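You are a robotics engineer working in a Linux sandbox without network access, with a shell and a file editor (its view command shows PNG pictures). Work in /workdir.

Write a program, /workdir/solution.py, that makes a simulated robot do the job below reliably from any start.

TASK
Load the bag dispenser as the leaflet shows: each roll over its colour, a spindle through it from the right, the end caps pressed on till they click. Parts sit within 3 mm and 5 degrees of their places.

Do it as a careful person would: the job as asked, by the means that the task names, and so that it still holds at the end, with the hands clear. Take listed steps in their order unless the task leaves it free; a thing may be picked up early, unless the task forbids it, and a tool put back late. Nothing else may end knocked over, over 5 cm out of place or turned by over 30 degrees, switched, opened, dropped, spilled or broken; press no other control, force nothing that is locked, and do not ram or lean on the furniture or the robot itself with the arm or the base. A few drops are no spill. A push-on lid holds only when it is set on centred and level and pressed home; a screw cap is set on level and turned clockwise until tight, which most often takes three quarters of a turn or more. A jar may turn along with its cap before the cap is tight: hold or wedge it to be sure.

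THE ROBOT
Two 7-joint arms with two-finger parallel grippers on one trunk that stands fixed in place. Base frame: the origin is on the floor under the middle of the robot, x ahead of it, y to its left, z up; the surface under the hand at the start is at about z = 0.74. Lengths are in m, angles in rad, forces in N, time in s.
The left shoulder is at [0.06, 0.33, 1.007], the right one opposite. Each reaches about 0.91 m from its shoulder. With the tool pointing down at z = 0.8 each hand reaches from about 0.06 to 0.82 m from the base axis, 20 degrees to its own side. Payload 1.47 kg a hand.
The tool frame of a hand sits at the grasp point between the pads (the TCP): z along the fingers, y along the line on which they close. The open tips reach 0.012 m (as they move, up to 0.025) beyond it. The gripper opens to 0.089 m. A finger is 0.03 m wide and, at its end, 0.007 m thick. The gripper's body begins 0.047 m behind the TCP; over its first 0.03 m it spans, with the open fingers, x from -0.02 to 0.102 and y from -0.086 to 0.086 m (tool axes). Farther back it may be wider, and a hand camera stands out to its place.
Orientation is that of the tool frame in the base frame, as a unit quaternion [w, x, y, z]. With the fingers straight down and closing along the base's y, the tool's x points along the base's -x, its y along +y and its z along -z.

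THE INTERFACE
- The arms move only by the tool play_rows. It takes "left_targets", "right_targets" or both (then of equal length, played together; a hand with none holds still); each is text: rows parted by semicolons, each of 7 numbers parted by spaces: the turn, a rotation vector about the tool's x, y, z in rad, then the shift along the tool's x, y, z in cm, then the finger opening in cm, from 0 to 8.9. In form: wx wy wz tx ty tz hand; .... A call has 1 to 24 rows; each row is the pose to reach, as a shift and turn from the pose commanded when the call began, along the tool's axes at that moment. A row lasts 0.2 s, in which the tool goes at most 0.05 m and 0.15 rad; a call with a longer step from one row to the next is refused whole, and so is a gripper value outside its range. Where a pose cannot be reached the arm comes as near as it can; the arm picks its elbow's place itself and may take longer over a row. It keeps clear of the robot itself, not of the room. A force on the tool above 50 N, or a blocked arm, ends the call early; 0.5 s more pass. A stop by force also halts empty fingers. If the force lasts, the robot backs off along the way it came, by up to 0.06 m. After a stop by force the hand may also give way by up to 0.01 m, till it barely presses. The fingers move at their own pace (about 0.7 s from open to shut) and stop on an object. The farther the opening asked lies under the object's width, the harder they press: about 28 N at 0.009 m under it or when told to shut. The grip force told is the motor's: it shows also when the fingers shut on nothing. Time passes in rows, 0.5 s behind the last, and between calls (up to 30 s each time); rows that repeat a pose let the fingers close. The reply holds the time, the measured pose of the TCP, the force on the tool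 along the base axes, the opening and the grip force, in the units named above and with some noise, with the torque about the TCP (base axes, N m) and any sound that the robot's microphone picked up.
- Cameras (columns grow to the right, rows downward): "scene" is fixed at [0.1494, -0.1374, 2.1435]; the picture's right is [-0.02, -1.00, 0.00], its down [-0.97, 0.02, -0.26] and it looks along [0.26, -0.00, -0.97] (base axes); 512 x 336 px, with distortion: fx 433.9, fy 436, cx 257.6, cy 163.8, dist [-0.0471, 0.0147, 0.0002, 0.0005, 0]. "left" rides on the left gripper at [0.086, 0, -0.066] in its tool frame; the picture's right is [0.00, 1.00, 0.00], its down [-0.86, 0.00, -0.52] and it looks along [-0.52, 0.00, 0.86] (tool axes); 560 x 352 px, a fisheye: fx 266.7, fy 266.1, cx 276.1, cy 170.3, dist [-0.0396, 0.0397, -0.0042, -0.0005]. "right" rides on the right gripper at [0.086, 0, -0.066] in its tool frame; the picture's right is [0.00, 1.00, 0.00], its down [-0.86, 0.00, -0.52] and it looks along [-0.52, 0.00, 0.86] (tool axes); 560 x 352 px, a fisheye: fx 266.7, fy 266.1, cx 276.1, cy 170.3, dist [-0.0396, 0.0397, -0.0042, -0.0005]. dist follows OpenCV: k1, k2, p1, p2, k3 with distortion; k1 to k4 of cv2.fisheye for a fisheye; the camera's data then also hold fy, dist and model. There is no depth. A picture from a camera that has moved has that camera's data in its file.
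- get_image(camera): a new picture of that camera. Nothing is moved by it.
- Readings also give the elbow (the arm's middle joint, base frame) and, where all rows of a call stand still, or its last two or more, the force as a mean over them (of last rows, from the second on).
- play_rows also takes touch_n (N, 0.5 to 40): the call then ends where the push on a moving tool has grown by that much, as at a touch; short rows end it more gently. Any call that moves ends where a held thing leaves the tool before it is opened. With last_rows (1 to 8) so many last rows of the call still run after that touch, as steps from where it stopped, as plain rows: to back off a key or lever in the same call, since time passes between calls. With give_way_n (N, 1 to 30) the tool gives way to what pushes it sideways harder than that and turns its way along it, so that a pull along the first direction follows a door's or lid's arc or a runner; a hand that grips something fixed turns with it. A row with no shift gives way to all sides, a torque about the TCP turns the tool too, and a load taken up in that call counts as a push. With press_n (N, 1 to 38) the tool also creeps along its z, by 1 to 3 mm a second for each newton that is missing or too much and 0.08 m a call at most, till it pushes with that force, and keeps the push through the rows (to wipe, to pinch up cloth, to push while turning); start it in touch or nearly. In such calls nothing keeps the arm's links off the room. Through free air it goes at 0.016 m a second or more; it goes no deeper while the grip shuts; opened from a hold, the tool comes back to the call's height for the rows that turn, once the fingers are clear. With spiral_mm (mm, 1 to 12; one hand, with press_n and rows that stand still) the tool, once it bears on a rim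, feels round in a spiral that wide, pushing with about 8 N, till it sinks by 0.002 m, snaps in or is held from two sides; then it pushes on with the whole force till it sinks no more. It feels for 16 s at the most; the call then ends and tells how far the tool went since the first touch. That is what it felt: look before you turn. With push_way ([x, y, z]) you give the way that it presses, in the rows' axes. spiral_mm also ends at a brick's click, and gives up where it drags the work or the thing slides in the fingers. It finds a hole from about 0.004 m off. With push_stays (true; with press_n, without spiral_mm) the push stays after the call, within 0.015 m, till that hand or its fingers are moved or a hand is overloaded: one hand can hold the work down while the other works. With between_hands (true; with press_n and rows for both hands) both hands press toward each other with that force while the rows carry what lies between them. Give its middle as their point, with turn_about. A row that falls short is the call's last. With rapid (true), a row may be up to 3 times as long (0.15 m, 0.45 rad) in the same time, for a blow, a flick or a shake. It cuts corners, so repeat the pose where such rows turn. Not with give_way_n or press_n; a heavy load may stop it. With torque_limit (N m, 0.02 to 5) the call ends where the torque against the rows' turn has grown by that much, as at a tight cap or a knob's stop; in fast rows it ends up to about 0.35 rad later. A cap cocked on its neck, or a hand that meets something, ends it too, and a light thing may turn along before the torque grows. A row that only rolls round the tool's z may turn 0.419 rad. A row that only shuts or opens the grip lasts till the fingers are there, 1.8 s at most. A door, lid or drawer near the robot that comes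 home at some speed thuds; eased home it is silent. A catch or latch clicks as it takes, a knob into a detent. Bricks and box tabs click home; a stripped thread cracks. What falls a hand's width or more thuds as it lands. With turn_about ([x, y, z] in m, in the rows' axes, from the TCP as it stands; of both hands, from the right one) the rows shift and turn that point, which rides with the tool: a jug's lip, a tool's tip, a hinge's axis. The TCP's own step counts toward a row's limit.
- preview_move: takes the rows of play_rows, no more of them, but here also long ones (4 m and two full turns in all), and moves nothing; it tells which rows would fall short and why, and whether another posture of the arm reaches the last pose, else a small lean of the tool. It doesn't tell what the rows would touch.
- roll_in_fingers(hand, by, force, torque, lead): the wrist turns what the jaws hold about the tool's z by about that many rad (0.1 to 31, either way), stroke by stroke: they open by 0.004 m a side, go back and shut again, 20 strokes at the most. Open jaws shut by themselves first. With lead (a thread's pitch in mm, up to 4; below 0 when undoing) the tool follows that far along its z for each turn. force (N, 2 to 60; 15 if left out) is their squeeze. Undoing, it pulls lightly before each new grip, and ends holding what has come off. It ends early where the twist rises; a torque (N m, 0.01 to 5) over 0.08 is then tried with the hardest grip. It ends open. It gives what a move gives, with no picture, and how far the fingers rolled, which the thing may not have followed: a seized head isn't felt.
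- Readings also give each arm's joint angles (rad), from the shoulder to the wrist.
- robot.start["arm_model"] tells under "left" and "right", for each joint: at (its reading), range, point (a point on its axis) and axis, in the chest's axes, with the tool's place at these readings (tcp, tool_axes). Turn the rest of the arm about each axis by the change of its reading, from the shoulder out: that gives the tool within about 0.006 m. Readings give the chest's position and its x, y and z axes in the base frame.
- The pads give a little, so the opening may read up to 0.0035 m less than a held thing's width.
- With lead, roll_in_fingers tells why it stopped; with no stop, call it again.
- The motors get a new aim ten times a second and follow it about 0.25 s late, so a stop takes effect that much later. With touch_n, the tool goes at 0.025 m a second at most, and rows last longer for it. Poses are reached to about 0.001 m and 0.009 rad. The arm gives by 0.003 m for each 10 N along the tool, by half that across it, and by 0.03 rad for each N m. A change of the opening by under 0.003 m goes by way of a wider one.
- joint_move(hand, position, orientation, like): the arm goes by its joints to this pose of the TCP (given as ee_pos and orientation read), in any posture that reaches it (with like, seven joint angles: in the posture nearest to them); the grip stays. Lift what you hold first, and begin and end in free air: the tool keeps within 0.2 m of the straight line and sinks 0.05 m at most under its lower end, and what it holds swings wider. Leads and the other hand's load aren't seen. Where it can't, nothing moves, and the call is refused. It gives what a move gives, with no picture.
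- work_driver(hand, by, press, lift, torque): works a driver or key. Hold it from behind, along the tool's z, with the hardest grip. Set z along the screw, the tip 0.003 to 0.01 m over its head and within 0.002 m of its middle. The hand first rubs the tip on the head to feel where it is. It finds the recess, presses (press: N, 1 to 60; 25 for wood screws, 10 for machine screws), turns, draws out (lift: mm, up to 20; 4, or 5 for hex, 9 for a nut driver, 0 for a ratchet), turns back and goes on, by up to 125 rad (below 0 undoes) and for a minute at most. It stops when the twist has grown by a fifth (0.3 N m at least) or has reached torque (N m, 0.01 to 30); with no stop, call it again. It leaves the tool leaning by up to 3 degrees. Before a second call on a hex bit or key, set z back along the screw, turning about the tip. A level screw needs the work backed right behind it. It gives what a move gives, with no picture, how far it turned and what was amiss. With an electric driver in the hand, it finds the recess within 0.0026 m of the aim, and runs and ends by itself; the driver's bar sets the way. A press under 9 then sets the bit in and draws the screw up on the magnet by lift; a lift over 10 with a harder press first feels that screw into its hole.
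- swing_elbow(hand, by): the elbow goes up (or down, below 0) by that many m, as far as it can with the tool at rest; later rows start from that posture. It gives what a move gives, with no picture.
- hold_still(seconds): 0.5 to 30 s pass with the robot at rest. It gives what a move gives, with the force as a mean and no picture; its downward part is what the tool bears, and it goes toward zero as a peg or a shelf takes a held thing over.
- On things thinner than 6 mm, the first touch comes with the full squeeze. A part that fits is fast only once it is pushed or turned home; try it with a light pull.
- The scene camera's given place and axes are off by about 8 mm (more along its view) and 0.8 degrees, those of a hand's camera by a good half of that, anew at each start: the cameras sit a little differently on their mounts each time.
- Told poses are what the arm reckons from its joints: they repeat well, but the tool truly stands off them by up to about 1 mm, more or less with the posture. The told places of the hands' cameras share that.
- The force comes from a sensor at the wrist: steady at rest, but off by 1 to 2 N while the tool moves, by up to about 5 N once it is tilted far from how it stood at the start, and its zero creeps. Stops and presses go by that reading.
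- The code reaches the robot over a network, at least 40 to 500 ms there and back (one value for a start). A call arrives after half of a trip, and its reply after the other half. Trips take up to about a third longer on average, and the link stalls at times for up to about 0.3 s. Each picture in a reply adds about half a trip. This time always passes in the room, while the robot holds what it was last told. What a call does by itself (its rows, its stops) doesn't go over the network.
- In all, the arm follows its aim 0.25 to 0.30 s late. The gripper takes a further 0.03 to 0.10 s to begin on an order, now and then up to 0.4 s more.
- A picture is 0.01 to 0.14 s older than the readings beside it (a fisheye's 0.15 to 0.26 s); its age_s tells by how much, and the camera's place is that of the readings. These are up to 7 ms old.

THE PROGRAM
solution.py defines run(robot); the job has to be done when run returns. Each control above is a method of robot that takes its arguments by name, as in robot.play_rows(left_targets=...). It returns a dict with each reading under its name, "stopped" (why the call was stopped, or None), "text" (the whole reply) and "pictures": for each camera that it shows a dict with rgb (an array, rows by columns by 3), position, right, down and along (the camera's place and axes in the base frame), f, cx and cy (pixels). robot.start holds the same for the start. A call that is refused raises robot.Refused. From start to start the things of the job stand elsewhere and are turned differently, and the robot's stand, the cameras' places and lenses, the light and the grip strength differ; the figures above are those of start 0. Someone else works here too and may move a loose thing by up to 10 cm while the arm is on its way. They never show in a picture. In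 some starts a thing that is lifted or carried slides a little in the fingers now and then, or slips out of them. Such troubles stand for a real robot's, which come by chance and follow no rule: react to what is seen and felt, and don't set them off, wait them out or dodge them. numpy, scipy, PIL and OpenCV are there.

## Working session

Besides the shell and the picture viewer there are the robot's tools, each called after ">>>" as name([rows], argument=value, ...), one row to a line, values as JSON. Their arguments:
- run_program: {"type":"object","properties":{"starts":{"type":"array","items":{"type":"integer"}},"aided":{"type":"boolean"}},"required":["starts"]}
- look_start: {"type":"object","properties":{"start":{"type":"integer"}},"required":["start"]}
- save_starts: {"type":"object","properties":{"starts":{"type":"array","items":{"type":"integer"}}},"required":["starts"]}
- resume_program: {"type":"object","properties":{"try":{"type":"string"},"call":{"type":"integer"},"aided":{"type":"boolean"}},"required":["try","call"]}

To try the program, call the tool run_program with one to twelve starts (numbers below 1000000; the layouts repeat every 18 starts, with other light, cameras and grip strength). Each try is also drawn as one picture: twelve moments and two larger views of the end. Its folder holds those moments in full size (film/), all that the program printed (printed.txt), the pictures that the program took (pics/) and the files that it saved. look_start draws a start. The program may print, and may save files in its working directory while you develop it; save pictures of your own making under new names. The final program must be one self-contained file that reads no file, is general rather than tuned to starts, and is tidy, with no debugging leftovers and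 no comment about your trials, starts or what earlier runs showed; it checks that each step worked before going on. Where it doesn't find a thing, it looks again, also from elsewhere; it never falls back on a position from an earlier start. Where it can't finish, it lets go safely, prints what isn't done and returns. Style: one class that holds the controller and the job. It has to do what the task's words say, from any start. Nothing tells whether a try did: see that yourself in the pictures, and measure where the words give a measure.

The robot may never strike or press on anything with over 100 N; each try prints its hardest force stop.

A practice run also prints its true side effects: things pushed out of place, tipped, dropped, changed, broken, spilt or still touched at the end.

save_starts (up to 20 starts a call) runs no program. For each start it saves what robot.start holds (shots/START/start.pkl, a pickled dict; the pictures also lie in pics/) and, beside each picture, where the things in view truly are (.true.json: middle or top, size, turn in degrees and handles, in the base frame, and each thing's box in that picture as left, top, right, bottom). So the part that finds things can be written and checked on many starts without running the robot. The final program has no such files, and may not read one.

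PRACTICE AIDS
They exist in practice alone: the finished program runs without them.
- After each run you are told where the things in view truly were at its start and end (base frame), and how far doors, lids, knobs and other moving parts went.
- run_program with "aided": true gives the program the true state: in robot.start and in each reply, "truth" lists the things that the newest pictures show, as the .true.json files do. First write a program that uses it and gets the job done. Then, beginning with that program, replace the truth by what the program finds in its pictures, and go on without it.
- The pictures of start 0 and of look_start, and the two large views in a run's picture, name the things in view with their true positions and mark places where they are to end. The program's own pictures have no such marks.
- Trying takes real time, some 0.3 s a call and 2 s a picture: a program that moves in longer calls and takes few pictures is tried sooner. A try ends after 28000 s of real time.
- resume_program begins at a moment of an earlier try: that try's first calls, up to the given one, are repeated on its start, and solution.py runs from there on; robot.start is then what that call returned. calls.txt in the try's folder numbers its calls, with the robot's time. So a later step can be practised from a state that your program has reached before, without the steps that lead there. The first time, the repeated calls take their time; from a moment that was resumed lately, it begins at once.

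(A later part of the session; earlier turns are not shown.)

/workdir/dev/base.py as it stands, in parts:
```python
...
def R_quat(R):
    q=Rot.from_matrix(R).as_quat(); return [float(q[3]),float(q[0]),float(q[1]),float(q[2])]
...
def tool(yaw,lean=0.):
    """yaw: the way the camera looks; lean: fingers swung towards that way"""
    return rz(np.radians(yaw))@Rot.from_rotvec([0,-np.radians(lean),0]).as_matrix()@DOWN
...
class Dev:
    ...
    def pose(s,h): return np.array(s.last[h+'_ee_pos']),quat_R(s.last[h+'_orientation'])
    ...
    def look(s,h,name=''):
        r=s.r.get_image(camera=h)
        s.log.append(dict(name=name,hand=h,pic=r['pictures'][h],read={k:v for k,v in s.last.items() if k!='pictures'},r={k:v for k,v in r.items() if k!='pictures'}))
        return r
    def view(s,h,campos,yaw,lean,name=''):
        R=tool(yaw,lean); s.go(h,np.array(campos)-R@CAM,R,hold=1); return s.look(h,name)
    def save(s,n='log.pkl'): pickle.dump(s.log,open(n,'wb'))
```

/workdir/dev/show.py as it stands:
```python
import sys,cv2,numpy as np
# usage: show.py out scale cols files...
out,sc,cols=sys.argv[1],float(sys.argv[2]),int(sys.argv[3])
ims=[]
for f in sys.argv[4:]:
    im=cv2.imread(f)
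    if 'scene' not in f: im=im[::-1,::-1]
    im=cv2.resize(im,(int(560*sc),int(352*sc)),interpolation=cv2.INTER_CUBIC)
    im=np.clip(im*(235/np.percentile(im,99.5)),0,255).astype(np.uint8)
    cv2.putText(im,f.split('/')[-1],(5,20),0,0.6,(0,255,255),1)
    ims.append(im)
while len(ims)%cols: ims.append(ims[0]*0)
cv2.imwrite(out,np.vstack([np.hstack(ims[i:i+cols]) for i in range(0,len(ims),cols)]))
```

View /workdir/v/a.png

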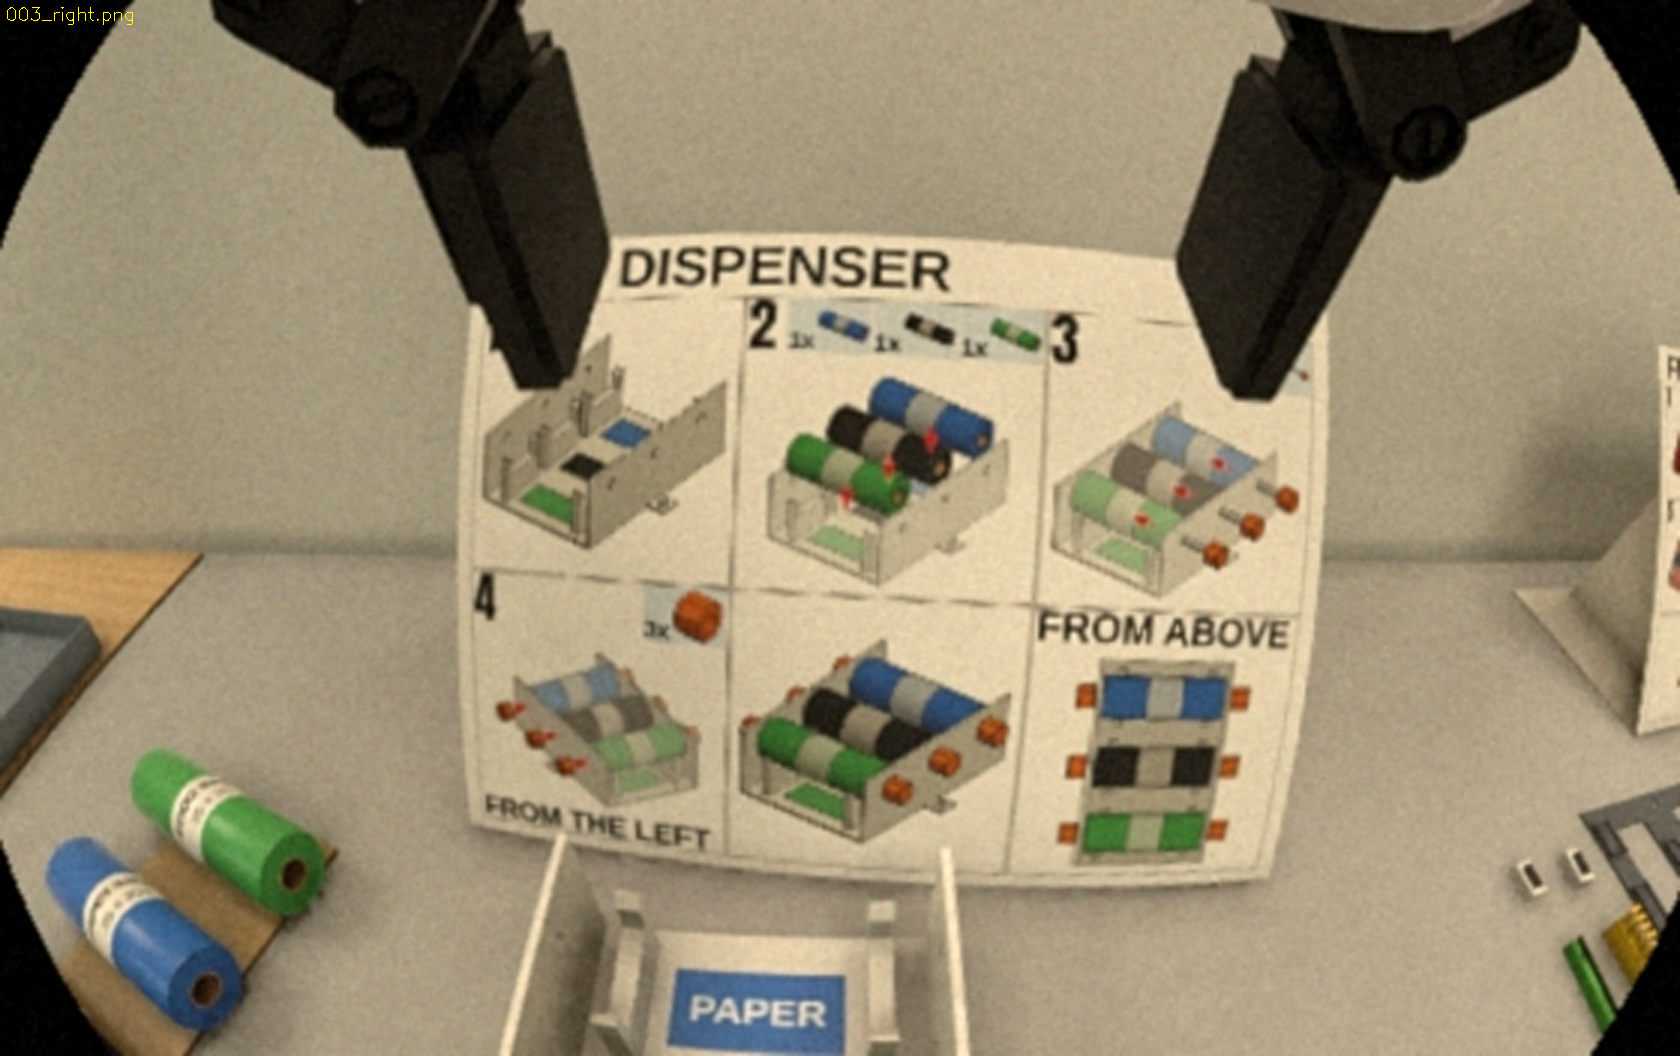

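View /workdir/v/b.png

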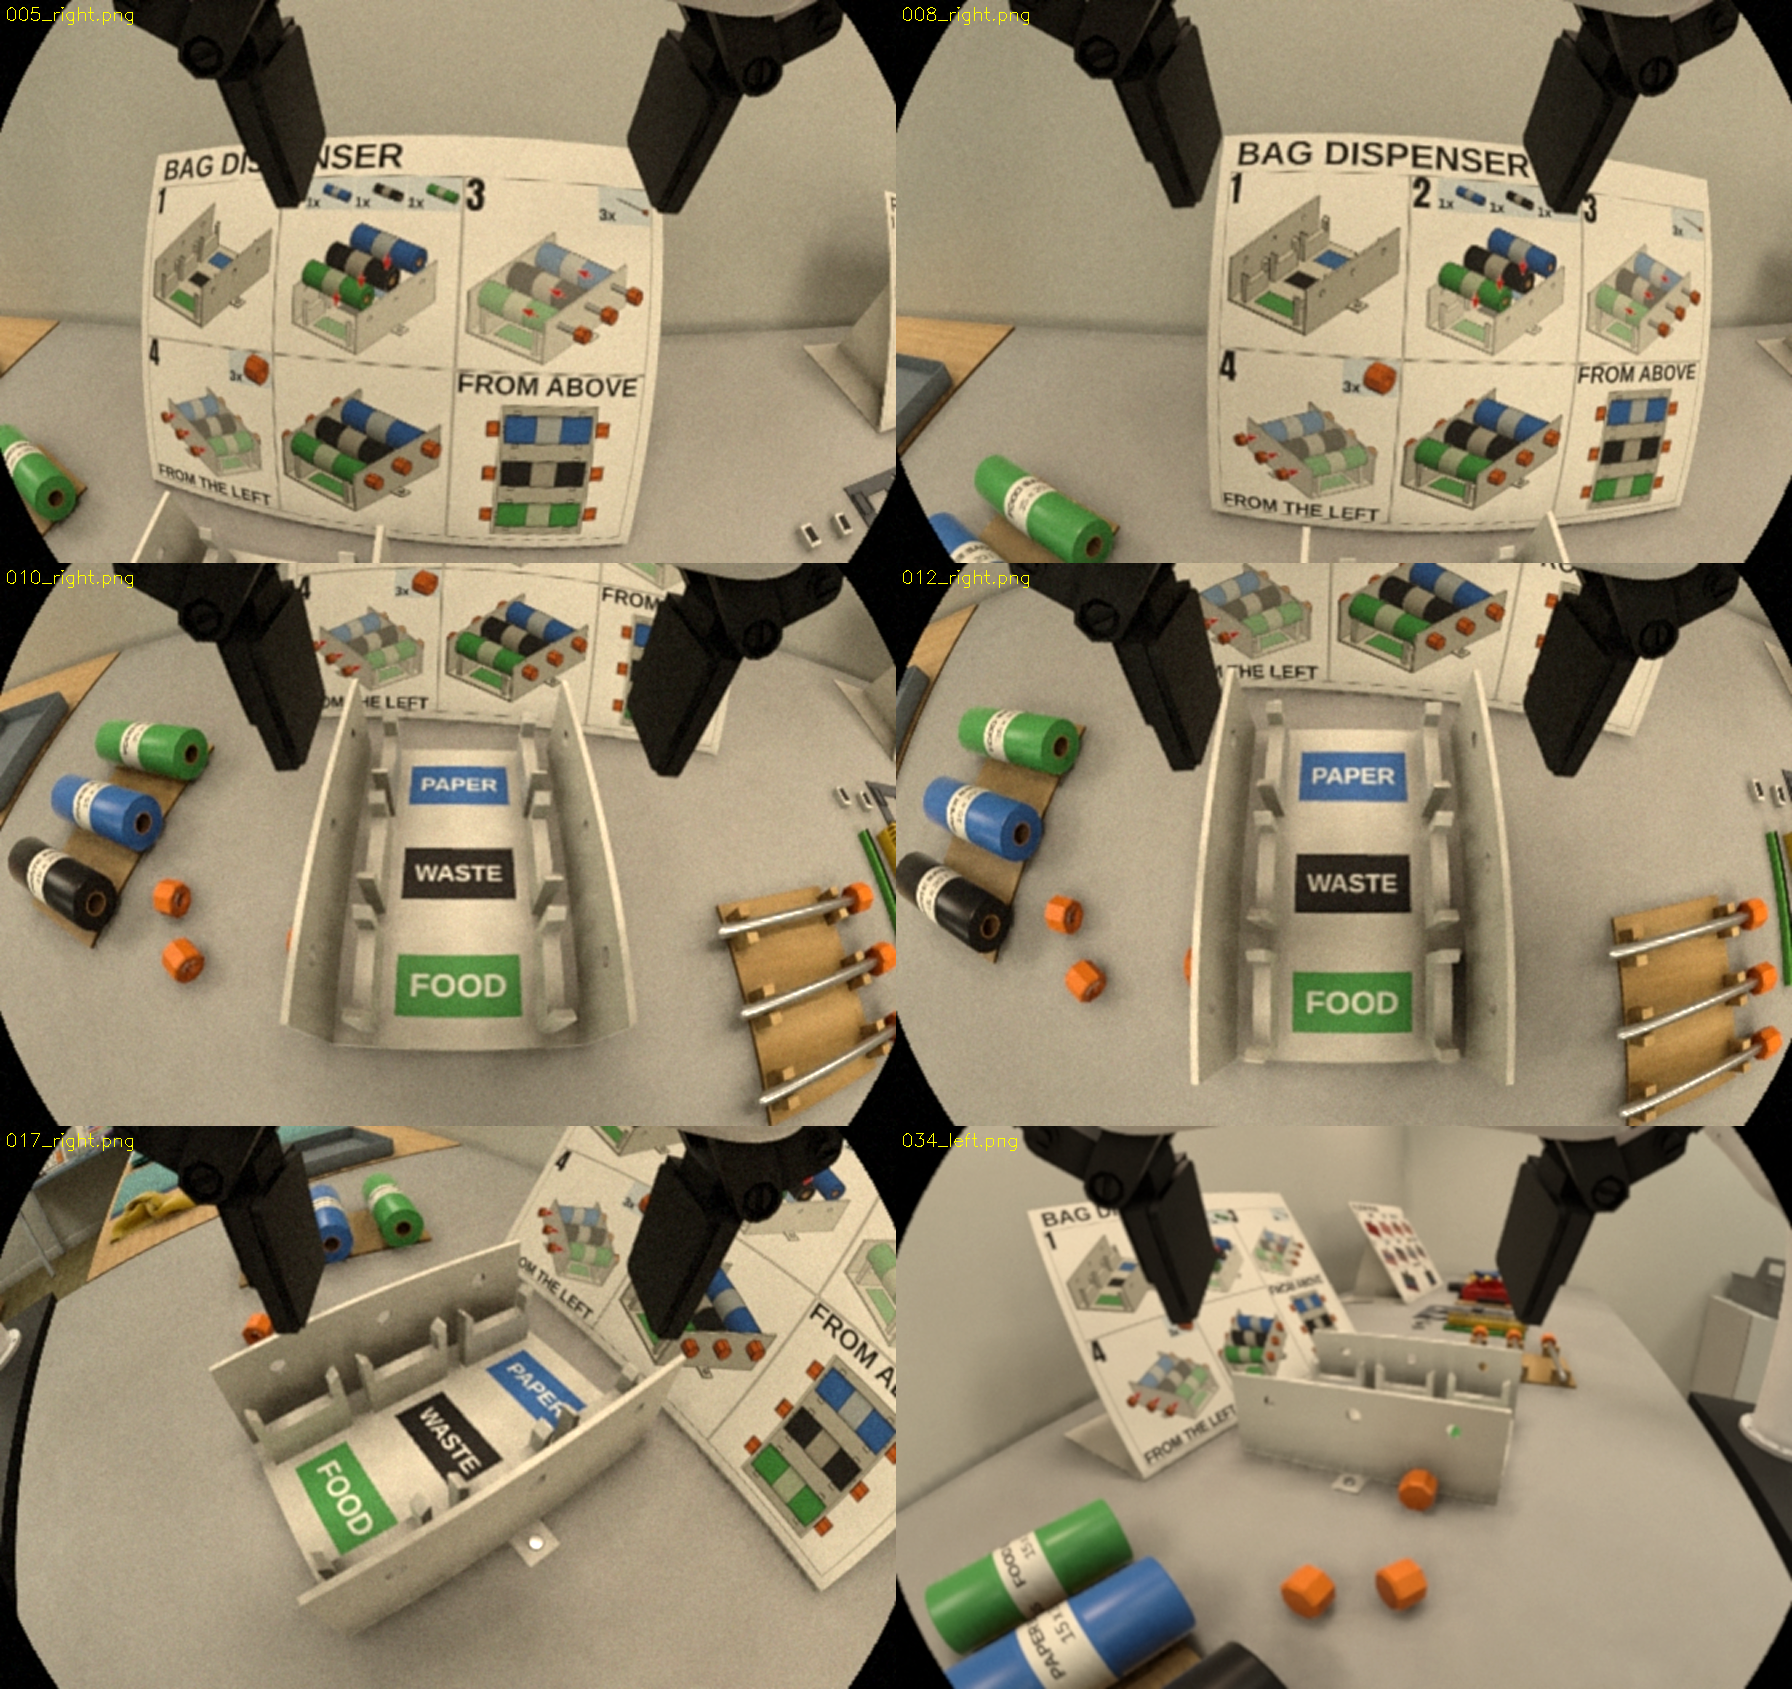

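```bash
cd /workdir; cat > dev/kin.py <<'EOF'
class Arm:
    def __init__(s,m,chest):
        s.q0=np.array(m['at']); s.lim=np.array(m['range']); s.pt=np.array(m['point'])+chest
        s.ax=np.array(m['axis']); s.ax/=np.linalg.norm(s.ax,axis=1)[:,None]
        s.tcp=np.array(m['tcp'])+chest; s.R=Rot.from_matrix(np.array(m['tool_axes']).T).as_matrix()
    def fk(s,q):
        R=np.eye(3); t=np.zeros(3); P=[];A=[]
        Rs=Rot.from_rotvec(s.ax*(np.array(q)-s.q0)[:,None]).as_matrix()
        for i in range(7):
            P.append(R@s.pt[i]+t); A.append(R@s.ax[i])
            t=t+R@(s.pt[i]-Rs[i]@s.pt[i]); R=R@Rs[i]
        return R@s.tcp+t,R@s.R,np.array(P),np.array(A)
    def ik(s,p,R,q,pref=None,n=100):
        q=np.array(q,float); pref=q.copy() if pref is None else np.array(pref,float)
        for it in range(n):
            p1,R1,P,A=s.fk(q)
            e=np.r_[p-p1,0.3*Rot.from_matrix(R@R1.T).as_rotvec()]
            J=np.vstack([np.cross(A,p1-P).T,0.3*A.T])
            Ji=J.T@np.linalg.inv(J@J.T+1e-4*np.eye(6))
            dq=Ji@e+(0.2 if it<n-15 else 0)*(np.eye(7)-Ji@J)@(pref-q)
            q=np.clip(q+dq*min(1,0.3/max(1e-9,np.abs(dq).max())),s.lim[:,0]+0.03,s.lim[:,1]-0.03)
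        return q,np.linalg.norm(e)
EOF
cat dev/base.py dev/kin.py > dev/lib.py; cat > dev/t1.py <<'EOF'
from lib import *
d=pickle.load(open('../shots/0/start.pkl','rb'))
L=pickle.load(open('../runs/003_start0/log.pkl','rb'))
A={h:Arm(d['arm_model'][h],np.array(d['chest position'])) for h in ('left','right')}
for l in L[::3]:
    h=l['hand']; p,R,P,_=A[h].fk(l['read'][h+'_joint angles']); print(h,np.round((p-l['read'][h+'_ee_pos'])*1000,1),P[3].round(3),l['read'][h+'_elbow'])
for h,yaw,pref in (('left',-90,[0.5,-0.4,-0.3,2.1,-0.1,1.3,1.8]),('right',90,[0.5,-0.4,-0.3,2.1,-0.1,1.3,1.8]),('left',90,[0.5,-0.4,-0.3,2.1,-0.1,1.3,-1.3])):
  for p in ([[0.4,0.22,0.77],[0.77,0.13,0.77],[0.7,-0.2,0.8],[0.45,-0.2,0.8],[0.78,-0.02,0.76]] if h=='left' else [[0.38,-0.5,0.77],[0.72,-0.58,0.77],[0.7,-0.2,0.8],[0.45,-0.2,0.8]]):
    for dy in (-40,0,40):
        q,e=A[h].ik(np.array(p),tool(yaw+dy,15),pref); print(h,yaw+dy,p,q.round(2),round(e,4),A[h].fk(q)[2][3].round(2))
print(L[0]['r']['taken'], L[0]['r']['truth'].__class__, L[0]['pic'].keys())
EOF
cd dev; python3 t1.py
```

```text
right [-0.2 -0.2  0.1] [ 0.11  -0.363  1.298] [0.1101, -0.3629, 1.2979]
right [ 0.1 -0.9 -0.4] [ 0.149 -0.384  1.286] [0.1489, -0.3841, 1.2859]
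right [ 0.1 -0.  -0.1] [ 0.273 -0.531  0.953] [0.273, -0.531, 0.9529]
right [-0.4  0.7  0.4] [ 0.252 -0.551  0.956] [0.252, -0.5509, 0.9559]
left [-0.3 -0.1  0.2] [0.311 0.454 1.107] [0.311, 0.4541, 1.1069]
left [-0.4 -0.8  0.1] [0.265 0.545 0.997] [0.265, 0.545, 0.998]
left [ 0.2 -0.2  0.5] [0.227 0.57  1.06 ] [0.2271, 0.5708, 1.06]
left -130 [0.4, 0.22, 0.77] [ 0.4   0.13 -0.17  2.54  0.43  0.65  0.73] 0.0 [0.14 0.3  1.29]
left -90 [0.4, 0.22, 0.77] [ 0.48  0.06 -0.22  2.67  0.67  0.44  1.22] 0.0 [0.12 0.31 1.3 ]
left -50 [0.4, 0.22, 0.77] [ 0.57  0.02 -0.19  2.77  0.83  0.17  1.84] 0.0 [0.11 0.31 1.3 ]
left -130 [0.77, 0.13, 0.77] [0.18 1.49 0.17 0.19 0.05 1.56 1.08] 0.0378 [0.35 0.27 0.98]
left -90 [0.77, 0.13, 0.77] [0.19 1.32 0.04 0.53 0.23 1.24 1.7 ] 0.0 [0.35 0.27 1.03]
left -50 [0.77, 0.13, 0.77] [ 0.3   1.05 -0.11  1.07  0.33  0.83  2.32] 0.0 [0.33 0.25 1.11]
left -130 [0.7, -0.2, 0.8] [ 0.61  1.52  0.26  0.11 -0.01  1.38  1.5 ] 0.087 [0.29 0.15 0.97]
left -90 [0.7, -0.2, 0.8] [0.62 1.51 0.17 0.15 0.02 1.28 2.19] 0.0601 [0.29 0.15 0.97]
left -50 [0.7, -0.2, 0.8] [ 0.68  1.47 -0.01  0.23  0.06  1.16  2.93] 0.0433 [0.29 0.14 0.98]
left -130 [0.45, -0.2, 0.8] [0.76 0.8  0.14 1.39 0.2  0.92 1.61] 0.0 [0.23 0.15 1.17]
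left -90 [0.45, -0.2, 0.8] [0.89 0.7  0.02 1.61 0.25 0.64 2.28] 0.0 [0.2  0.15 1.2 ]
left -50 [0.45, -0.2, 0.8] [ 1.19  0.69 -0.29  1.67  0.29  0.55  3.02] 0.0011 [0.16 0.13 1.2 ]
left -130 [0.78, -0.02, 0.76] [0.36 1.53 0.21 0.16 0.02 1.47 1.26] 0.0817 [0.33 0.21 0.97]
left -90 [0.78, -0.02, 0.76] [0.37 1.53 0.17 0.2  0.06 1.29 1.93] 0.0465 [0.33 0.21 0.97]
left -50 [0.78, -0.02, 0.76] [0.42 1.52 0.03 0.25 0.09 1.13 2.66] 0.0205 [0.33 0.21 0.97]
right 50 [0.38, -0.5, 0.77] [ 0.03  0.09 -0.58  2.63  0.69  0.5   1.1 ] 0.0 [ 0.13 -0.36  1.29]
right 90 [0.38, -0.5, 0.77] [-0.08  0.17 -0.49  2.5   0.48  0.7   0.6 ] 0.0 [ 0.15 -0.36  1.29]
right 130 [0.38, -0.5, 0.77] [-0.13  0.22 -0.4   2.41  0.24  0.8   0.16] 0.0 [ 0.17 -0.36  1.28]
right 50 [0.72, -0.58, 0.77] [-0.37  1.03 -0.11  1.07  0.41  1.01  1.63] 0.0 [ 0.32 -0.44  1.11]
right 90 [0.72, -0.58, 0.77] [-0.46  1.44  0.12  0.28  0.12  1.52  1.12] 0.0068 [ 0.33 -0.46  0.99]
right 130 [0.72, -0.58, 0.77] [-0.42  1.26  0.07  0.6   0.05  1.49  0.47] 0.0357 [ 0.33 -0.45  1.05]
right 50 [0.7, -0.2, 0.8] [ 0.29  0.69 -0.15  1.62  0.43  0.68  2.13] 0.0 [ 0.28 -0.27  1.2 ]
right 90 [0.7, -0.2, 0.8] [ 0.15  0.79 -0.03  1.4   0.35  0.95  1.49] 0.0 [ 0.3  -0.3   1.18]
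right 130 [0.7, -0.2, 0.8] [0.1  0.96 0.05 1.07 0.19 1.26 0.93] 0.0 [ 0.33 -0.3   1.13]
right 50 [0.45, -0.2, 0.8] [ 0.55  0.04 -0.22  2.62  0.53  0.29  2.11] 0.0 [ 0.12 -0.31  1.3 ]
right 90 [0.45, -0.2, 0.8] [ 0.46  0.1  -0.21  2.49  0.54  0.55  1.36] 0.0 [ 0.14 -0.3   1.29]
right 130 [0.45, -0.2, 0.8] [ 0.37  0.18 -0.15  2.34  0.37  0.78  0.81] 0.0 [ 0.16 -0.3   1.29]
left 50 [0.4, 0.22, 0.77] [ 0.59  0.05 -0.23  2.69 -0.65  0.4  -1.3 ] 0.0 [0.12 0.3  1.3 ]
left 90 [0.4, 0.22, 0.77] [ 0.64  0.12 -0.23  2.56 -0.38  0.61 -0.83] 0.0 [0.14 0.29 1.29]
left 130 [0.4, 0.22, 0.77] [ 0.66  0.18 -0.28  2.45 -0.11  0.75 -0.41] 0.0 [0.15 0.28 1.29]
left 50 [0.77, 0.13, 0.77] [ 0.4   1.21 -0.13  0.76 -0.14  1.09 -1.86] 0.0 [0.33 0.22 1.06]
left 90 [0.77, 0.13, 0.77] [ 0.37  1.5  -0.23  0.19 -0.01  1.52 -1.23] 0.0299 [0.34 0.23 0.98]
left 130 [0.77, 0.13, 0.77] [ 0.33  1.51 -0.14  0.14  0.01  1.65 -0.57] 0.0578 [0.34 0.24 0.97]
left 50 [0.7, -0.2, 0.8] [ 0.77  1.52 -0.25  0.11 -0.    1.38 -1.51] 0.0866 [0.28 0.13 0.97]
left 90 [0.7, -0.2, 0.8] [ 0.81  1.2  -0.18  0.67 -0.01  1.3  -0.85] 0.1232 [0.27 0.13 1.06]
left 130 [0.7, -0.2, 0.8] [ 0.72  1.19 -0.05  0.67  0.    1.38 -0.18] 0.1418 [0.28 0.14 1.07]
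left 50 [0.45, -0.2, 0.8] [ 1.06  0.91 -0.08  1.17 -0.21  1.15 -1.16] 0.0 [0.19 0.1  1.14]
left 90 [0.45, -0.2, 0.8] [ 1.05  1.12 -0.15  0.77 -0.02  1.47 -0.6 ] 0.0 [0.21 0.09 1.09]
left 130 [0.45, -0.2, 0.8] [ 0.95  1.32 -0.1   0.4   0.11  1.69  0.04] 0.0012 [0.24 0.09 1.03]
left 50 [0.78, -0.02, 0.76] [ 0.54  1.53 -0.22  0.19 -0.02  1.34 -1.73] 0.0568 [0.32 0.19 0.97]
left 90 [0.78, -0.02, 0.76] [ 0.53  1.54 -0.2   0.14 -0.    1.5  -1.06] 0.0896 [0.32 0.19 0.96]
left 130 [0.78, -0.02, 0.76] [ 0.49  1.51 -0.1   0.16  0.01  1.61 -0.4 ] 0.1169 [0.32 0.2  0.97]
 <class 'list'> dict_keys(['position', 'right', 'down', 'along', 'f', 'cx', 'cy', 'fy', 'dist', 'model', 'age_s', 'rgb'])
```

```bash
cd /workdir; cat > dev/dev2.py <<'EOF'
class Dev2(Dev):
    def __init__(s,robot,model=None):
        Dev.__init__(s,robot)
        m=robot.start.get('arm_model',model)
        s.arm={h:Arm(m[h],np.array([0,0,1.007])) for h in ('left','right')}
    def go(s,h,*a,**k):
        p,R=s.pose(h)
        if np.linalg.norm(p-s.cmd[h][0])>0.004 or Rot.from_matrix(R.T@s.cmd[h][1]).magnitude()>0.03: s.cmd[h]=(p,R)
        return Dev.go(s,h,*a,**k)
    def jump(s,h,p,R,j7):
        q,e=s.arm[h].ik(np.array(p),R,[0.5,0.3,0,2.0,0,0.9,j7])
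        print('ik',q.round(2),e)
        s.last=s.r.joint_move(hand=h,position=[float(x) for x in p],orientation=R_quat(R),like=[float(x) for x in q])
        s.cmd[h]=(np.array(p,float),R); s.go(h)
EOF
cat dev/base.py dev/kin.py dev/dev2.py > dev/lib.py; cp dev/lib.py solution.py; cat >> solution.py <<'EOF'
def run(robot):
    d=Dev2(robot)
    d.jump('right',[0.50,-0.25,1.0],tool(90),1.4); print(d.last['text'])
    d.view('right',[0.56,-0.26,1.02],90,-10,'top')
    d.view('right',[0.56,-0.19,1.00],90,-25,'top')
    d.view('right',[0.56,-0.33,0.97],90,10,'right')
    d.view('right',[0.56,-0.40,0.90],90,30,'right')
    d.view('right',[0.50,-0.38,0.87],90,45,'right')
    d.view('right',[0.62,-0.38,0.87],90,45,'right')
    d.view('right',[0.565,-0.40,0.835],90,50,'right')
    d.view('right',[0.56,-0.40,0.95],90,10,'right')
    d.view('right',[0.42,-0.30,0.97],45,5,'right')
    d.view('right',[0.36,-0.18,0.93],20,20,'right')
    d.view('right',[0.45,-0.52,0.93],90,-10,'spindles')
    d.view('right',[0.45,-0.55,0.88],90,0,'spindles')
    d.view('right',[0.35,-0.45,0.90],20,0,'spindles')
    d.go('right',[0.40,-0.4,1.0],tool(90))
    d.jump('left',[0.45,0.05,1.0],tool(-90),1.8)
    d.view('left',[0.55,-0.05,1.0],-90,5,'top')
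    d.view('left',[0.55,0.0,0.97],-90,10,'left')
    d.view('left',[0.56,0.06,0.90],-90,30,'left')
    d.view('left',[0.50,0.02,0.87],-90,45,'left')
    d.view('left',[0.62,0.02,0.87],-90,45,'left')
    d.view('left',[0.50,0.11,0.90],-90,0,'caps')
    d.view('left',[0.50,0.08,0.88],-90,-10,'caps')
    d.go('left',[0.42,0.0,1.0],tool(-90,45))
    # the grippers seen by each other
    d.view('left',[0.42,0.0,1.0],-90,59,'grip')
    for w in (8.9,5.5,3.4,2.4,0):
        d.go('right',[0.42,-0.27,0.95],tool(90),w=w,hold=4); d.look('left','front%s'%w); d.look('right','own%s'%w)
    for w in (8.9,2.4):
        d.go('right',[0.42,-0.27,0.95],tool(178),w=w,hold=4); d.look('left','side%s'%w)
    d.go('right',[0.42,-0.27,0.95],tool(90),w=8.9)
    d.go('right',[0.40,-0.45,1.0],tool(90))
    d.jump('left',[0.45,0.05,1.0],tool(90),-0.8)
    d.view('left',[0.50,-0.04,0.89],90,-10,'caps')
    d.save()
EOF
```

```text
(no output)
```

>>> run_program(starts=[0], aided=true)

```text
start 0: the program ran to its end; ended at 95 s after 73 calls; force stops 0; side effects: none; picture: runs/004_start0/film.png
truly, at the start (base frame, m): green bag roll middle [0.681, 0.132, 0.769], turned -15.0 degrees; spindle middle [0.395, -0.456, 0.761], turned 6.0 degrees; black bag roll middle [0.531, 0.173, 0.769], turned -15.0 degrees; spindle middle [0.455, -0.45, 0.761], turned 6.0 degrees; blue bag roll middle [0.606, 0.153, 0.769], turned -15.0 degrees; spindle middle [0.513, -0.444, 0.761], turned -174.0 degrees; end cap middle [0.483, 0.013, 0.753], turned 53.0 degrees; end cap middle [0.501, -0.081, 0.753], turned 92.0 degrees; end cap middle [0.529, 0.038, 0.753], turned 80.0 degrees; roll board middle [0.606, 0.153, 0.744], turned -105.0 degrees; spindle rest middle [0.453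, -0.442, 0.752], turned -84.0 degrees; yellow cloth middle [0.372, 0.586, 0.757], its own corners [[0.291, 0.613, 0.741], [0.308, 0.533, 0.741], [0.489, 0.538, 0.741], [0.344, 0.66, 0.769]], 28% lying open; pink cloth middle [0.542, 0.588, 0.759], its own corners [[0.475, 0.647, 0.741], [0.534, 0.601, 0.741], [0.563, 0.47, 0.741], [0.502, 0.645, 0.753]], 22% lying open; dispenser leaflet middle [0.806, -0.23, 0.873], turned -95.0 degrees
truly, at the end (base frame, m): green bag roll middle [0.681, 0.132, 0.769], turned -15.0 degrees; spindle middle [0.395, -0.456, 0.761], turned 6.0 degrees; black bag roll middle [0.531, 0.173, 0.769], turned -15.0 degrees; spindle middle [0.455, -0.45, 0.761], turned 6.0 degrees; blue bag roll middle [0.606, 0.153, 0.769], turned -15.0 degrees; spindle middle [0.513, -0.444, 0.761], turned -174.0 degrees; end cap middle [0.483, 0.013, 0.753], turned 53.0 degrees; end cap middle [0.501, -0.081, 0.753], turned 92.0 degrees; end cap middle [0.529, 0.038, 0.753], turned 80.0 degrees; roll board middle [0.606, 0.153, 0.744], turned -105.0 degrees; spindle rest middle [0.453, -0.442, 0.752], turned -84.0 degrees; squeegee strip middle [0.525, -0.615, 0.747], turned -2.0 degrees; hair comb middle [0.525, -0.66, 0.754], turned 2.0 degrees; front castor middle [0.652, -0.609, 0.747], turned 3.0 degrees; dispenser leaflet middle [0.806, -0.23, 0.873], turned -95.0 degrees; front castor middle [0.65, -0.657, 0.747], turned -5.0 degrees
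] rot [-0.0003 -0.0014 -0.0001] F [0.0, -0.2, -0.3] w 0.0889 0.1 J [0.712, 0.538, -0.035, 1.794, -0.148, 0.925, 2.347] None
left at [ 0.4197 -0.      1.    ] err mm [-0.3 -0.   0. ] rot [ 0.0018 -0.0047  0.0035] F [0.6, -0.1, -0.9] w 0.0889 0.0 J [0.443, -0.185, 0.073, 2.337, 1.009, 0.824, 1.435] None
left at [ 0.4195 -0.1009  1.0392] err mm [-0.5 -0.  -0.5] rot [-0.0026 -0.0025  0.0014] F [1.6, -0.6, -1.0] w 0.0889 0.0 J [0.536, -0.056, 0.138, 2.192, 1.365, 0.759, 1.286] None
right at [ 0.4193 -0.2704  0.9495] err mm [-0.7 -0.4 -0.5] rot [ 0.0042 -0.0014 -0.0028] F [0.0, -0.2, -0.1] w 0.0889 0.0 J [-0.086, -0.347, 0.23, 2.433, 0.094, 1.047, 1.658] None
right at [ 0.4193 -0.2704  0.9496] err mm [-0.7 -0.4 -0.4] rot [ 0.0042 -0.0014 -0.0028] F [-0.1, -0.2, -0.2] w 0.0549 0.0 J [-0.086, -0.347, 0.23, 2.433, 0.094, 1.047, 1.658] None
right at [ 0.4193 -0.2694  0.9497] err mm [-0.7  0.6 -0.3] rot [ 0.0042 -0.0014 -0.0028] F [-0.2, -0.1, 0.0] w 0.0339 0.0 J [-0.086, -0.347, 0.232, 2.433, 0.094, 1.047, 1.66] None
right at [ 0.4193 -0.2694  0.9497] err mm [-0.7  0.6 -0.3] rot [ 0.0042 -0.0014 -0.0028] F [-0.3, -0.1, -0.1] w 0.0241 0.0 J [-0.086, -0.347, 0.232, 2.433, 0.094, 1.047, 1.66] None
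right at [ 0.4193 -0.2694  0.9497] err mm [-0.7  0.6 -0.3] rot [ 0.0042 -0.0014 -0.0028] F [-0.2, -0.1, 0.0] w 0.0 22.8 J [-0.086, -0.347, 0.232, 2.433, 0.094, 1.047, 1.66] None
right at [ 0.4199 -0.27    0.9503] err mm [-0.1  0.   0.3] rot [0.     0.     0.0009] F [-0.1, 0.0, -0.2] w 0.0889 0.3 J [0.133, -0.333, 0.03, 2.428, 0.012, 1.047, 0.188] None
right at [ 0.4199 -0.27    0.9503] err mm [-0.1  0.   0.3] rot [0.     0.     0.0009] F [-0.2, -0.1, -0.1] w 0.0234 0.1 J [0.133, -0.333, 0.03, 2.428, 0.01, 1.047, 0.188] None
right at [ 0.42   -0.2695  0.9495] err mm [ 0.   0.5 -0.5] rot [ 0.0014 -0.0014 -0.0028] F [0.0, 0.1, -0.1] w 0.0886 0.1 J [-0.094, -0.344, 0.243, 2.429, 0.094, 1.047, 1.66] None
right at [ 0.3995 -0.45    0.9996] err mm [-0.5  0.  -0.4] rot [ 0.0042 -0.0014  0.    ] F [-0.2, 0.1, -0.1] w 0.0886 0.2 J [-0.274, -0.391, -0.061, 2.332, -0.021, 1.201, 1.248] None
ik [ 0.56  0.01  0.06  1.93 -0.    1.2  -0.95] 1.1721157775800117e-16
left at [0.4499 0.0496 1.    ] err mm [-0.1 -0.4  0. ] rot [0. 0. 0.] F [0.2, -0.1, 0.1] w 0.0889 0.1 J [0.49, 0.016, 0.134, 1.929, -0.002, 1.197, -0.946] None
left at [0.4997 0.0333 0.8107] err mm [-0.3  0.1  0.6] rot [ 0.0004 -0.0018 -0.0041] F [0.2, -0.1, 0.1] w 0.0889 0.0 J [0.478, 0.367, 0.079, 2.082, 0.209, 0.613, -1.19] None
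```

```bash
cd /workdir; cut -c1-110 runs/004_start0/printed.txt | grep -E "^(right|left) at|ik|STOP" | head -24; P=runs/004_start0/pics; ls $P/*.png | xargs -n1 basename | tr '\n' ' '; F=($(ls $P/*.png | tail -n +4)); python3 dev/show.py v/a.png 1.6 2 ${F[@]:1:1} ${F[@]:3:4} ${F[@]:9:1}
```

```text
ik [ 0.33 -0.1  -0.14  2.05 -0.01  1.19  1.76] 4.672156698689729e-16
right at [ 0.5    -0.2498  0.9999] err mm [ 0.   0.2 -0.1] rot [ 0.0028 -0.     -0.0014] F [-0.1, 0.0, 0.1] w 
right at [ 0.5602 -0.1862  0.94  ] err mm [ 0.2  0.6 -0.1] rot [0.0004 0.0043 0.001 ] F [0.2, 0.0, 0.0] w 0.08
right at [ 0.5595 -0.1394  0.9038] err mm [-0.5  0.6 -0. ] rot [-0.0028 -0.0021  0.0034] F [0.5, -0.1, -0.1] w
right at [ 0.5598 -0.2342  0.9193] err mm [-0.2 -0.4 -0.6] rot [ 0.001  -0.0029  0.0012] F [-0.3, 0.1, 0.0] w 
right at [ 0.5602 -0.2928  0.8858] err mm [ 0.2 -0.3 -0. ] rot [-0.0028  0.      0.    ] F [-0.4, 0.1, 0.0] w 
right at [ 0.5003 -0.2725  0.8841] err mm [ 0.3  0.  -0. ] rot [-0.0005 -0.0045 -0.0003] F [-0.4, 0.1, -0.1] w
right at [ 0.6201 -0.2726  0.8842] err mm [ 0.1 -0.1  0.1] rot [ 0.0014 -0.0037  0.0015] F [-0.4, 0.0, 0.0] w 
right at [ 0.5652 -0.2943  0.8581] err mm [ 0.2 -0.1 -0.4] rot [-0.001  -0.0013 -0.0006] F [-0.3, 0.0, -0.2] w
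right at [ 0.56   -0.3036  0.9   ] err mm [0.  0.2 0.1] rot [ 0.001   0.0004 -0.0042] F [-0.1, -0.2, 0.0] w 0.
right at [ 0.4845 -0.2351  0.9118] err mm [-0.1  0.3  0.1] rot [-0.0027 -0.0027  0.0037] F [-0.2, -0.4, -0.3] 
right at [ 0.4571 -0.1446  0.8977] err mm [-0.1  0.   0.3] rot [ 0.0023  0.0005 -0.0037] F [0.1, 0.0, 0.1] w 0
right at [ 0.4498 -0.4469  0.8501] err mm [-0.2 -0.1  0. ] rot [0.0018 0.0001 0.0014] F [0.2, 0.1, 0.2] w 0.08
right at [ 0.45   -0.4645  0.814 ] err mm [ 0.  -0.5 -0. ] rot [-0.0028  0.      0.    ] F [0.2, 0.1, -0.1] w 
right at [ 0.4306 -0.4207  0.8336] err mm [-0.2 -0.1 -0.4] rot [ 0.0013  0.0043 -0.0013] F [0.1, -0.1, 0.1] w 
right at [ 0.3994 -0.4002  0.9999] err mm [-0.6 -0.2 -0.1] rot [ 0.0028 -0.0028  0.    ] F [0.2, -0.3, 0.0] w 
ik [ 0.56  0.02  0.06  1.93 -0.    1.2   2.19] 3.059274569461063e-16
left at [0.4504 0.05   1.    ] err mm [0.4 0.  0. ] rot [ 0.     -0.0028 -0.0014] F [0.0, 0.1, 0.0] w 0.0889 0
left at [ 0.5499 -0.1417  0.9422] err mm [-0.1 -0.3  0.5] rot [-0.0004  0.0001  0.0014] F [-0.3, 0.1, 0.1] w 0
left at [ 0.5495 -0.0958  0.9197] err mm [-0.5  0.4 -0.2] rot [ 0.0032  0.0013 -0.0015] F [0.1, -0.2, -0.2] w 
left at [ 0.5598 -0.0473  0.8859] err mm [-0.2  0.2  0.1] rot [-0.0013 -0.0006  0.0031] F [0.4, -0.4, -0.3] w 
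left at [ 0.5002 -0.0873  0.8844] err mm [0.2 0.2 0.3] rot [ 0.0063 -0.0039  0.0016] F [0.8, -0.2, -0.8] w 0.0
left at [ 0.6206 -0.0866  0.8833] err mm [ 0.6  0.9 -0.8] rot [-0.0027 -0.0013  0.0005] F [1.0, -0.5, -0.8] w 
left at [0.5006 0.0243 0.8344] err mm [0.6 0.3 0.4] rot [ 0.     -0.0028  0.0014] F [0.0, 0.1, -0.3] w 0.0889 
000_left.png 000_right.png 000_scene.png 005_right.png 007_right.png 010_right.png 012_right.png 014_right.png 017_right.png 019_right.png 021_right.png 024_right.png 026_right.png 029_right.png 031_right.png 033_right.png 040_left.png 042_left.png 045_left.png 047_left.png 050_left.png 052_left.png 054_left.png 058_left.png 060_left.png 061_right.png 064_left.png 065_right.png 067_left.png 068_right.png 071_left.png 072_right.png 074_left.png 075_right.png 078_left.png 080_left.png 088_left.png 
```

View /workdir/v/a.png

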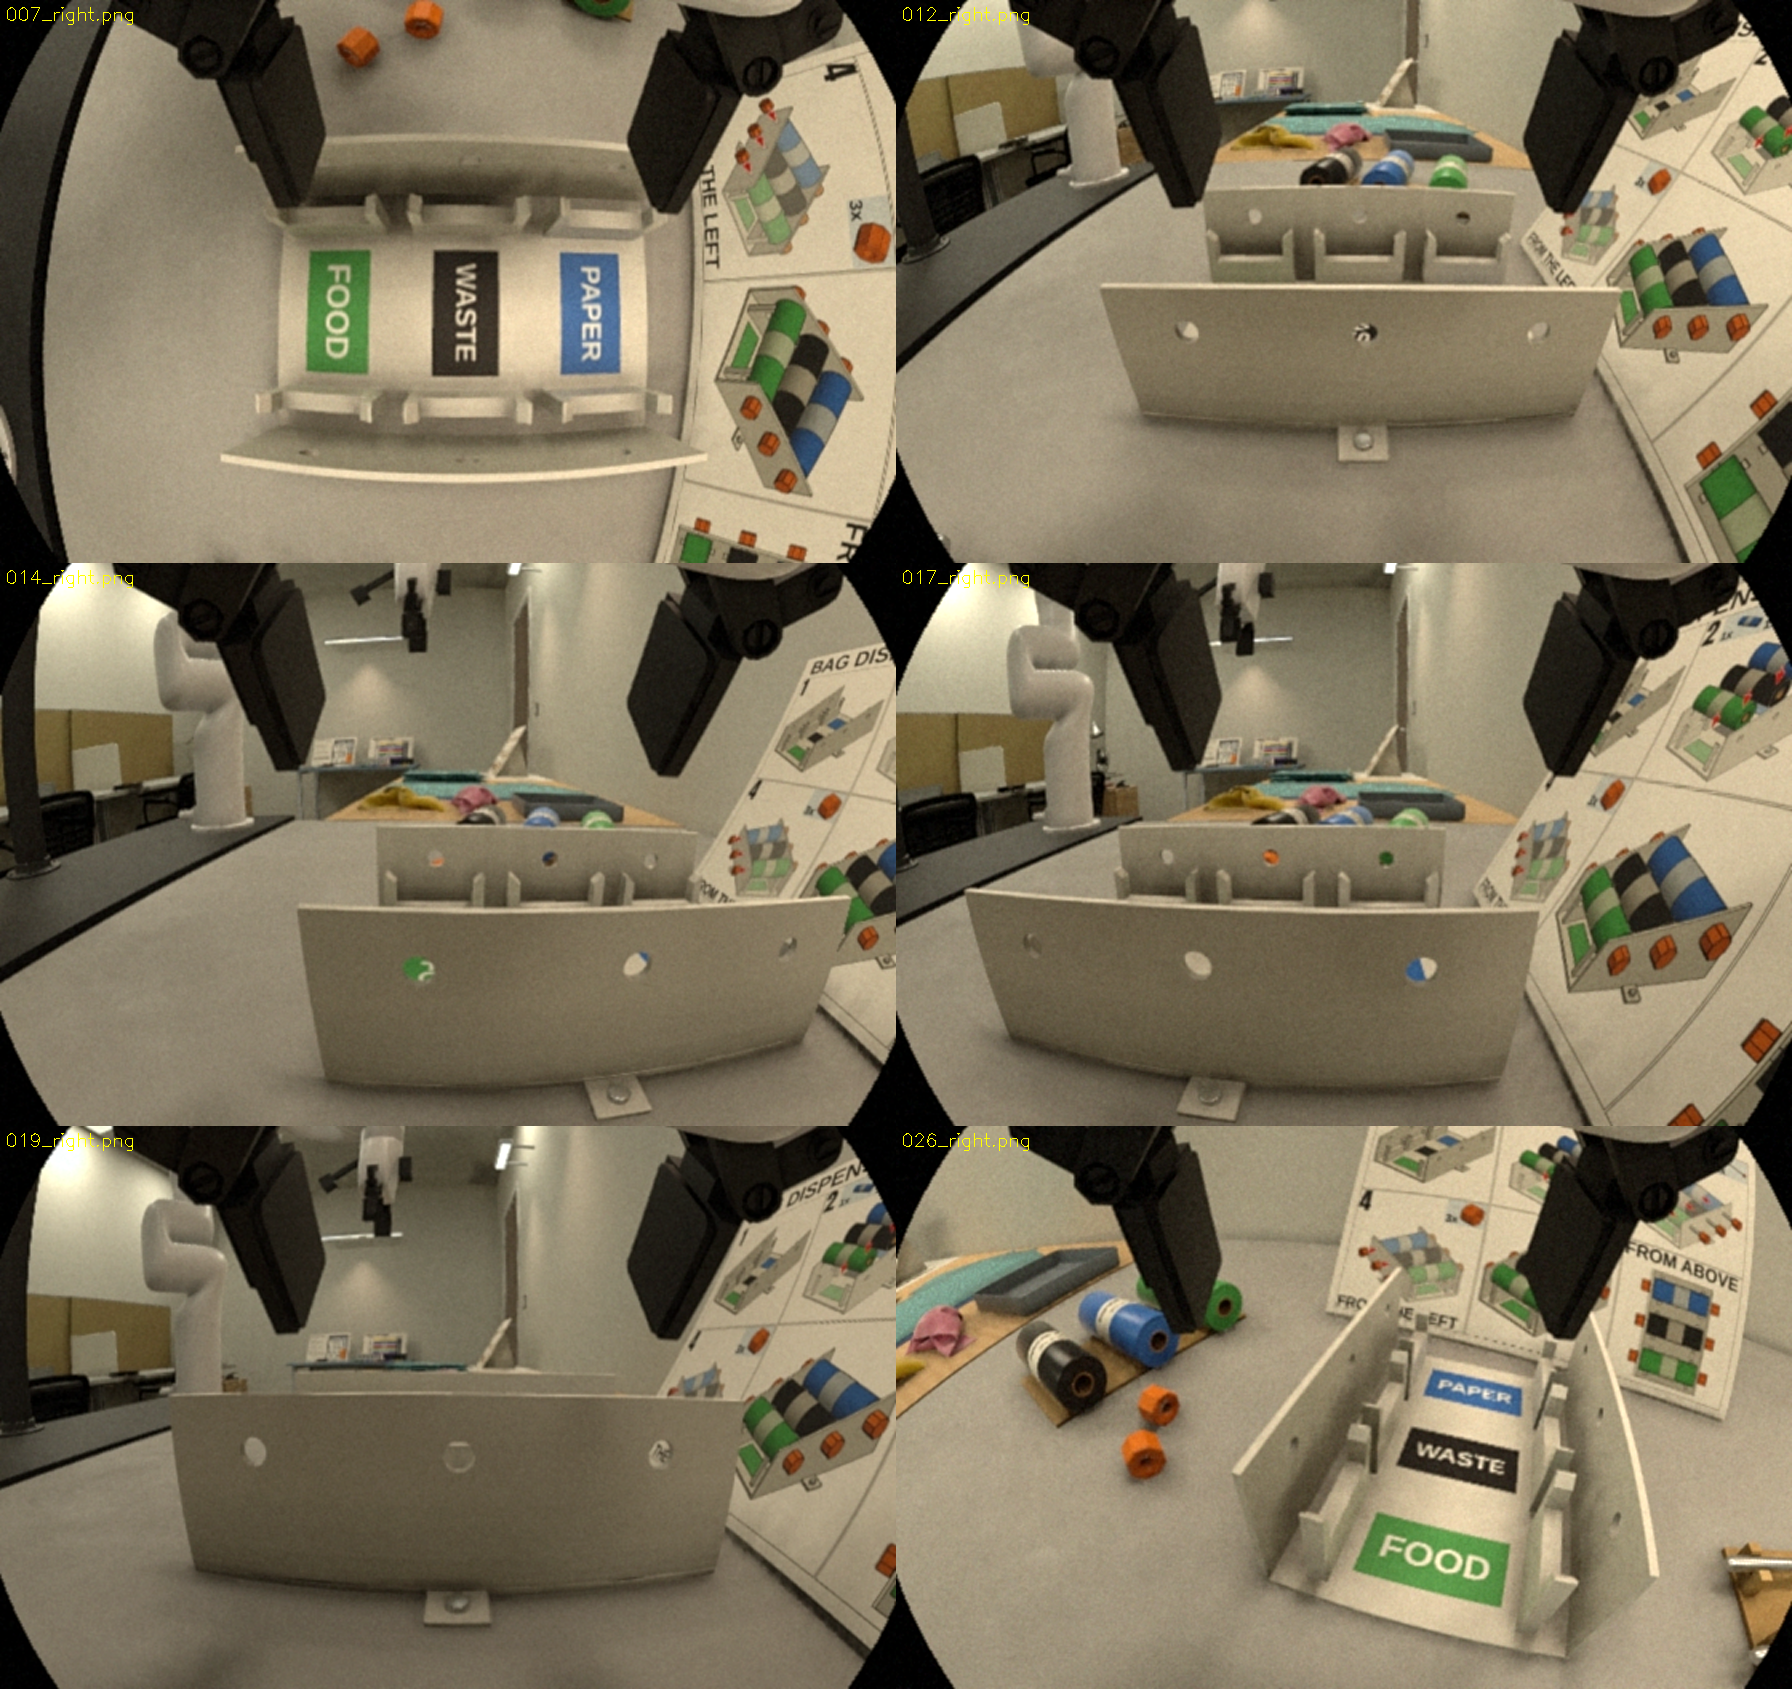

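```bash
cd /workdir; P=runs/004_start0/pics; python3 dev/show.py v/a.png 1.6 2 $P/029_right.png $P/031_right.png $P/033_right.png $P/054_left.png $P/088_left.png $P/075_right.png; python3 dev/show.py v/b.png 1.6 2 $P/060_left.png $P/064_left.png $P/071_left.png $P/080_left.png
```

```text
(no output)
```

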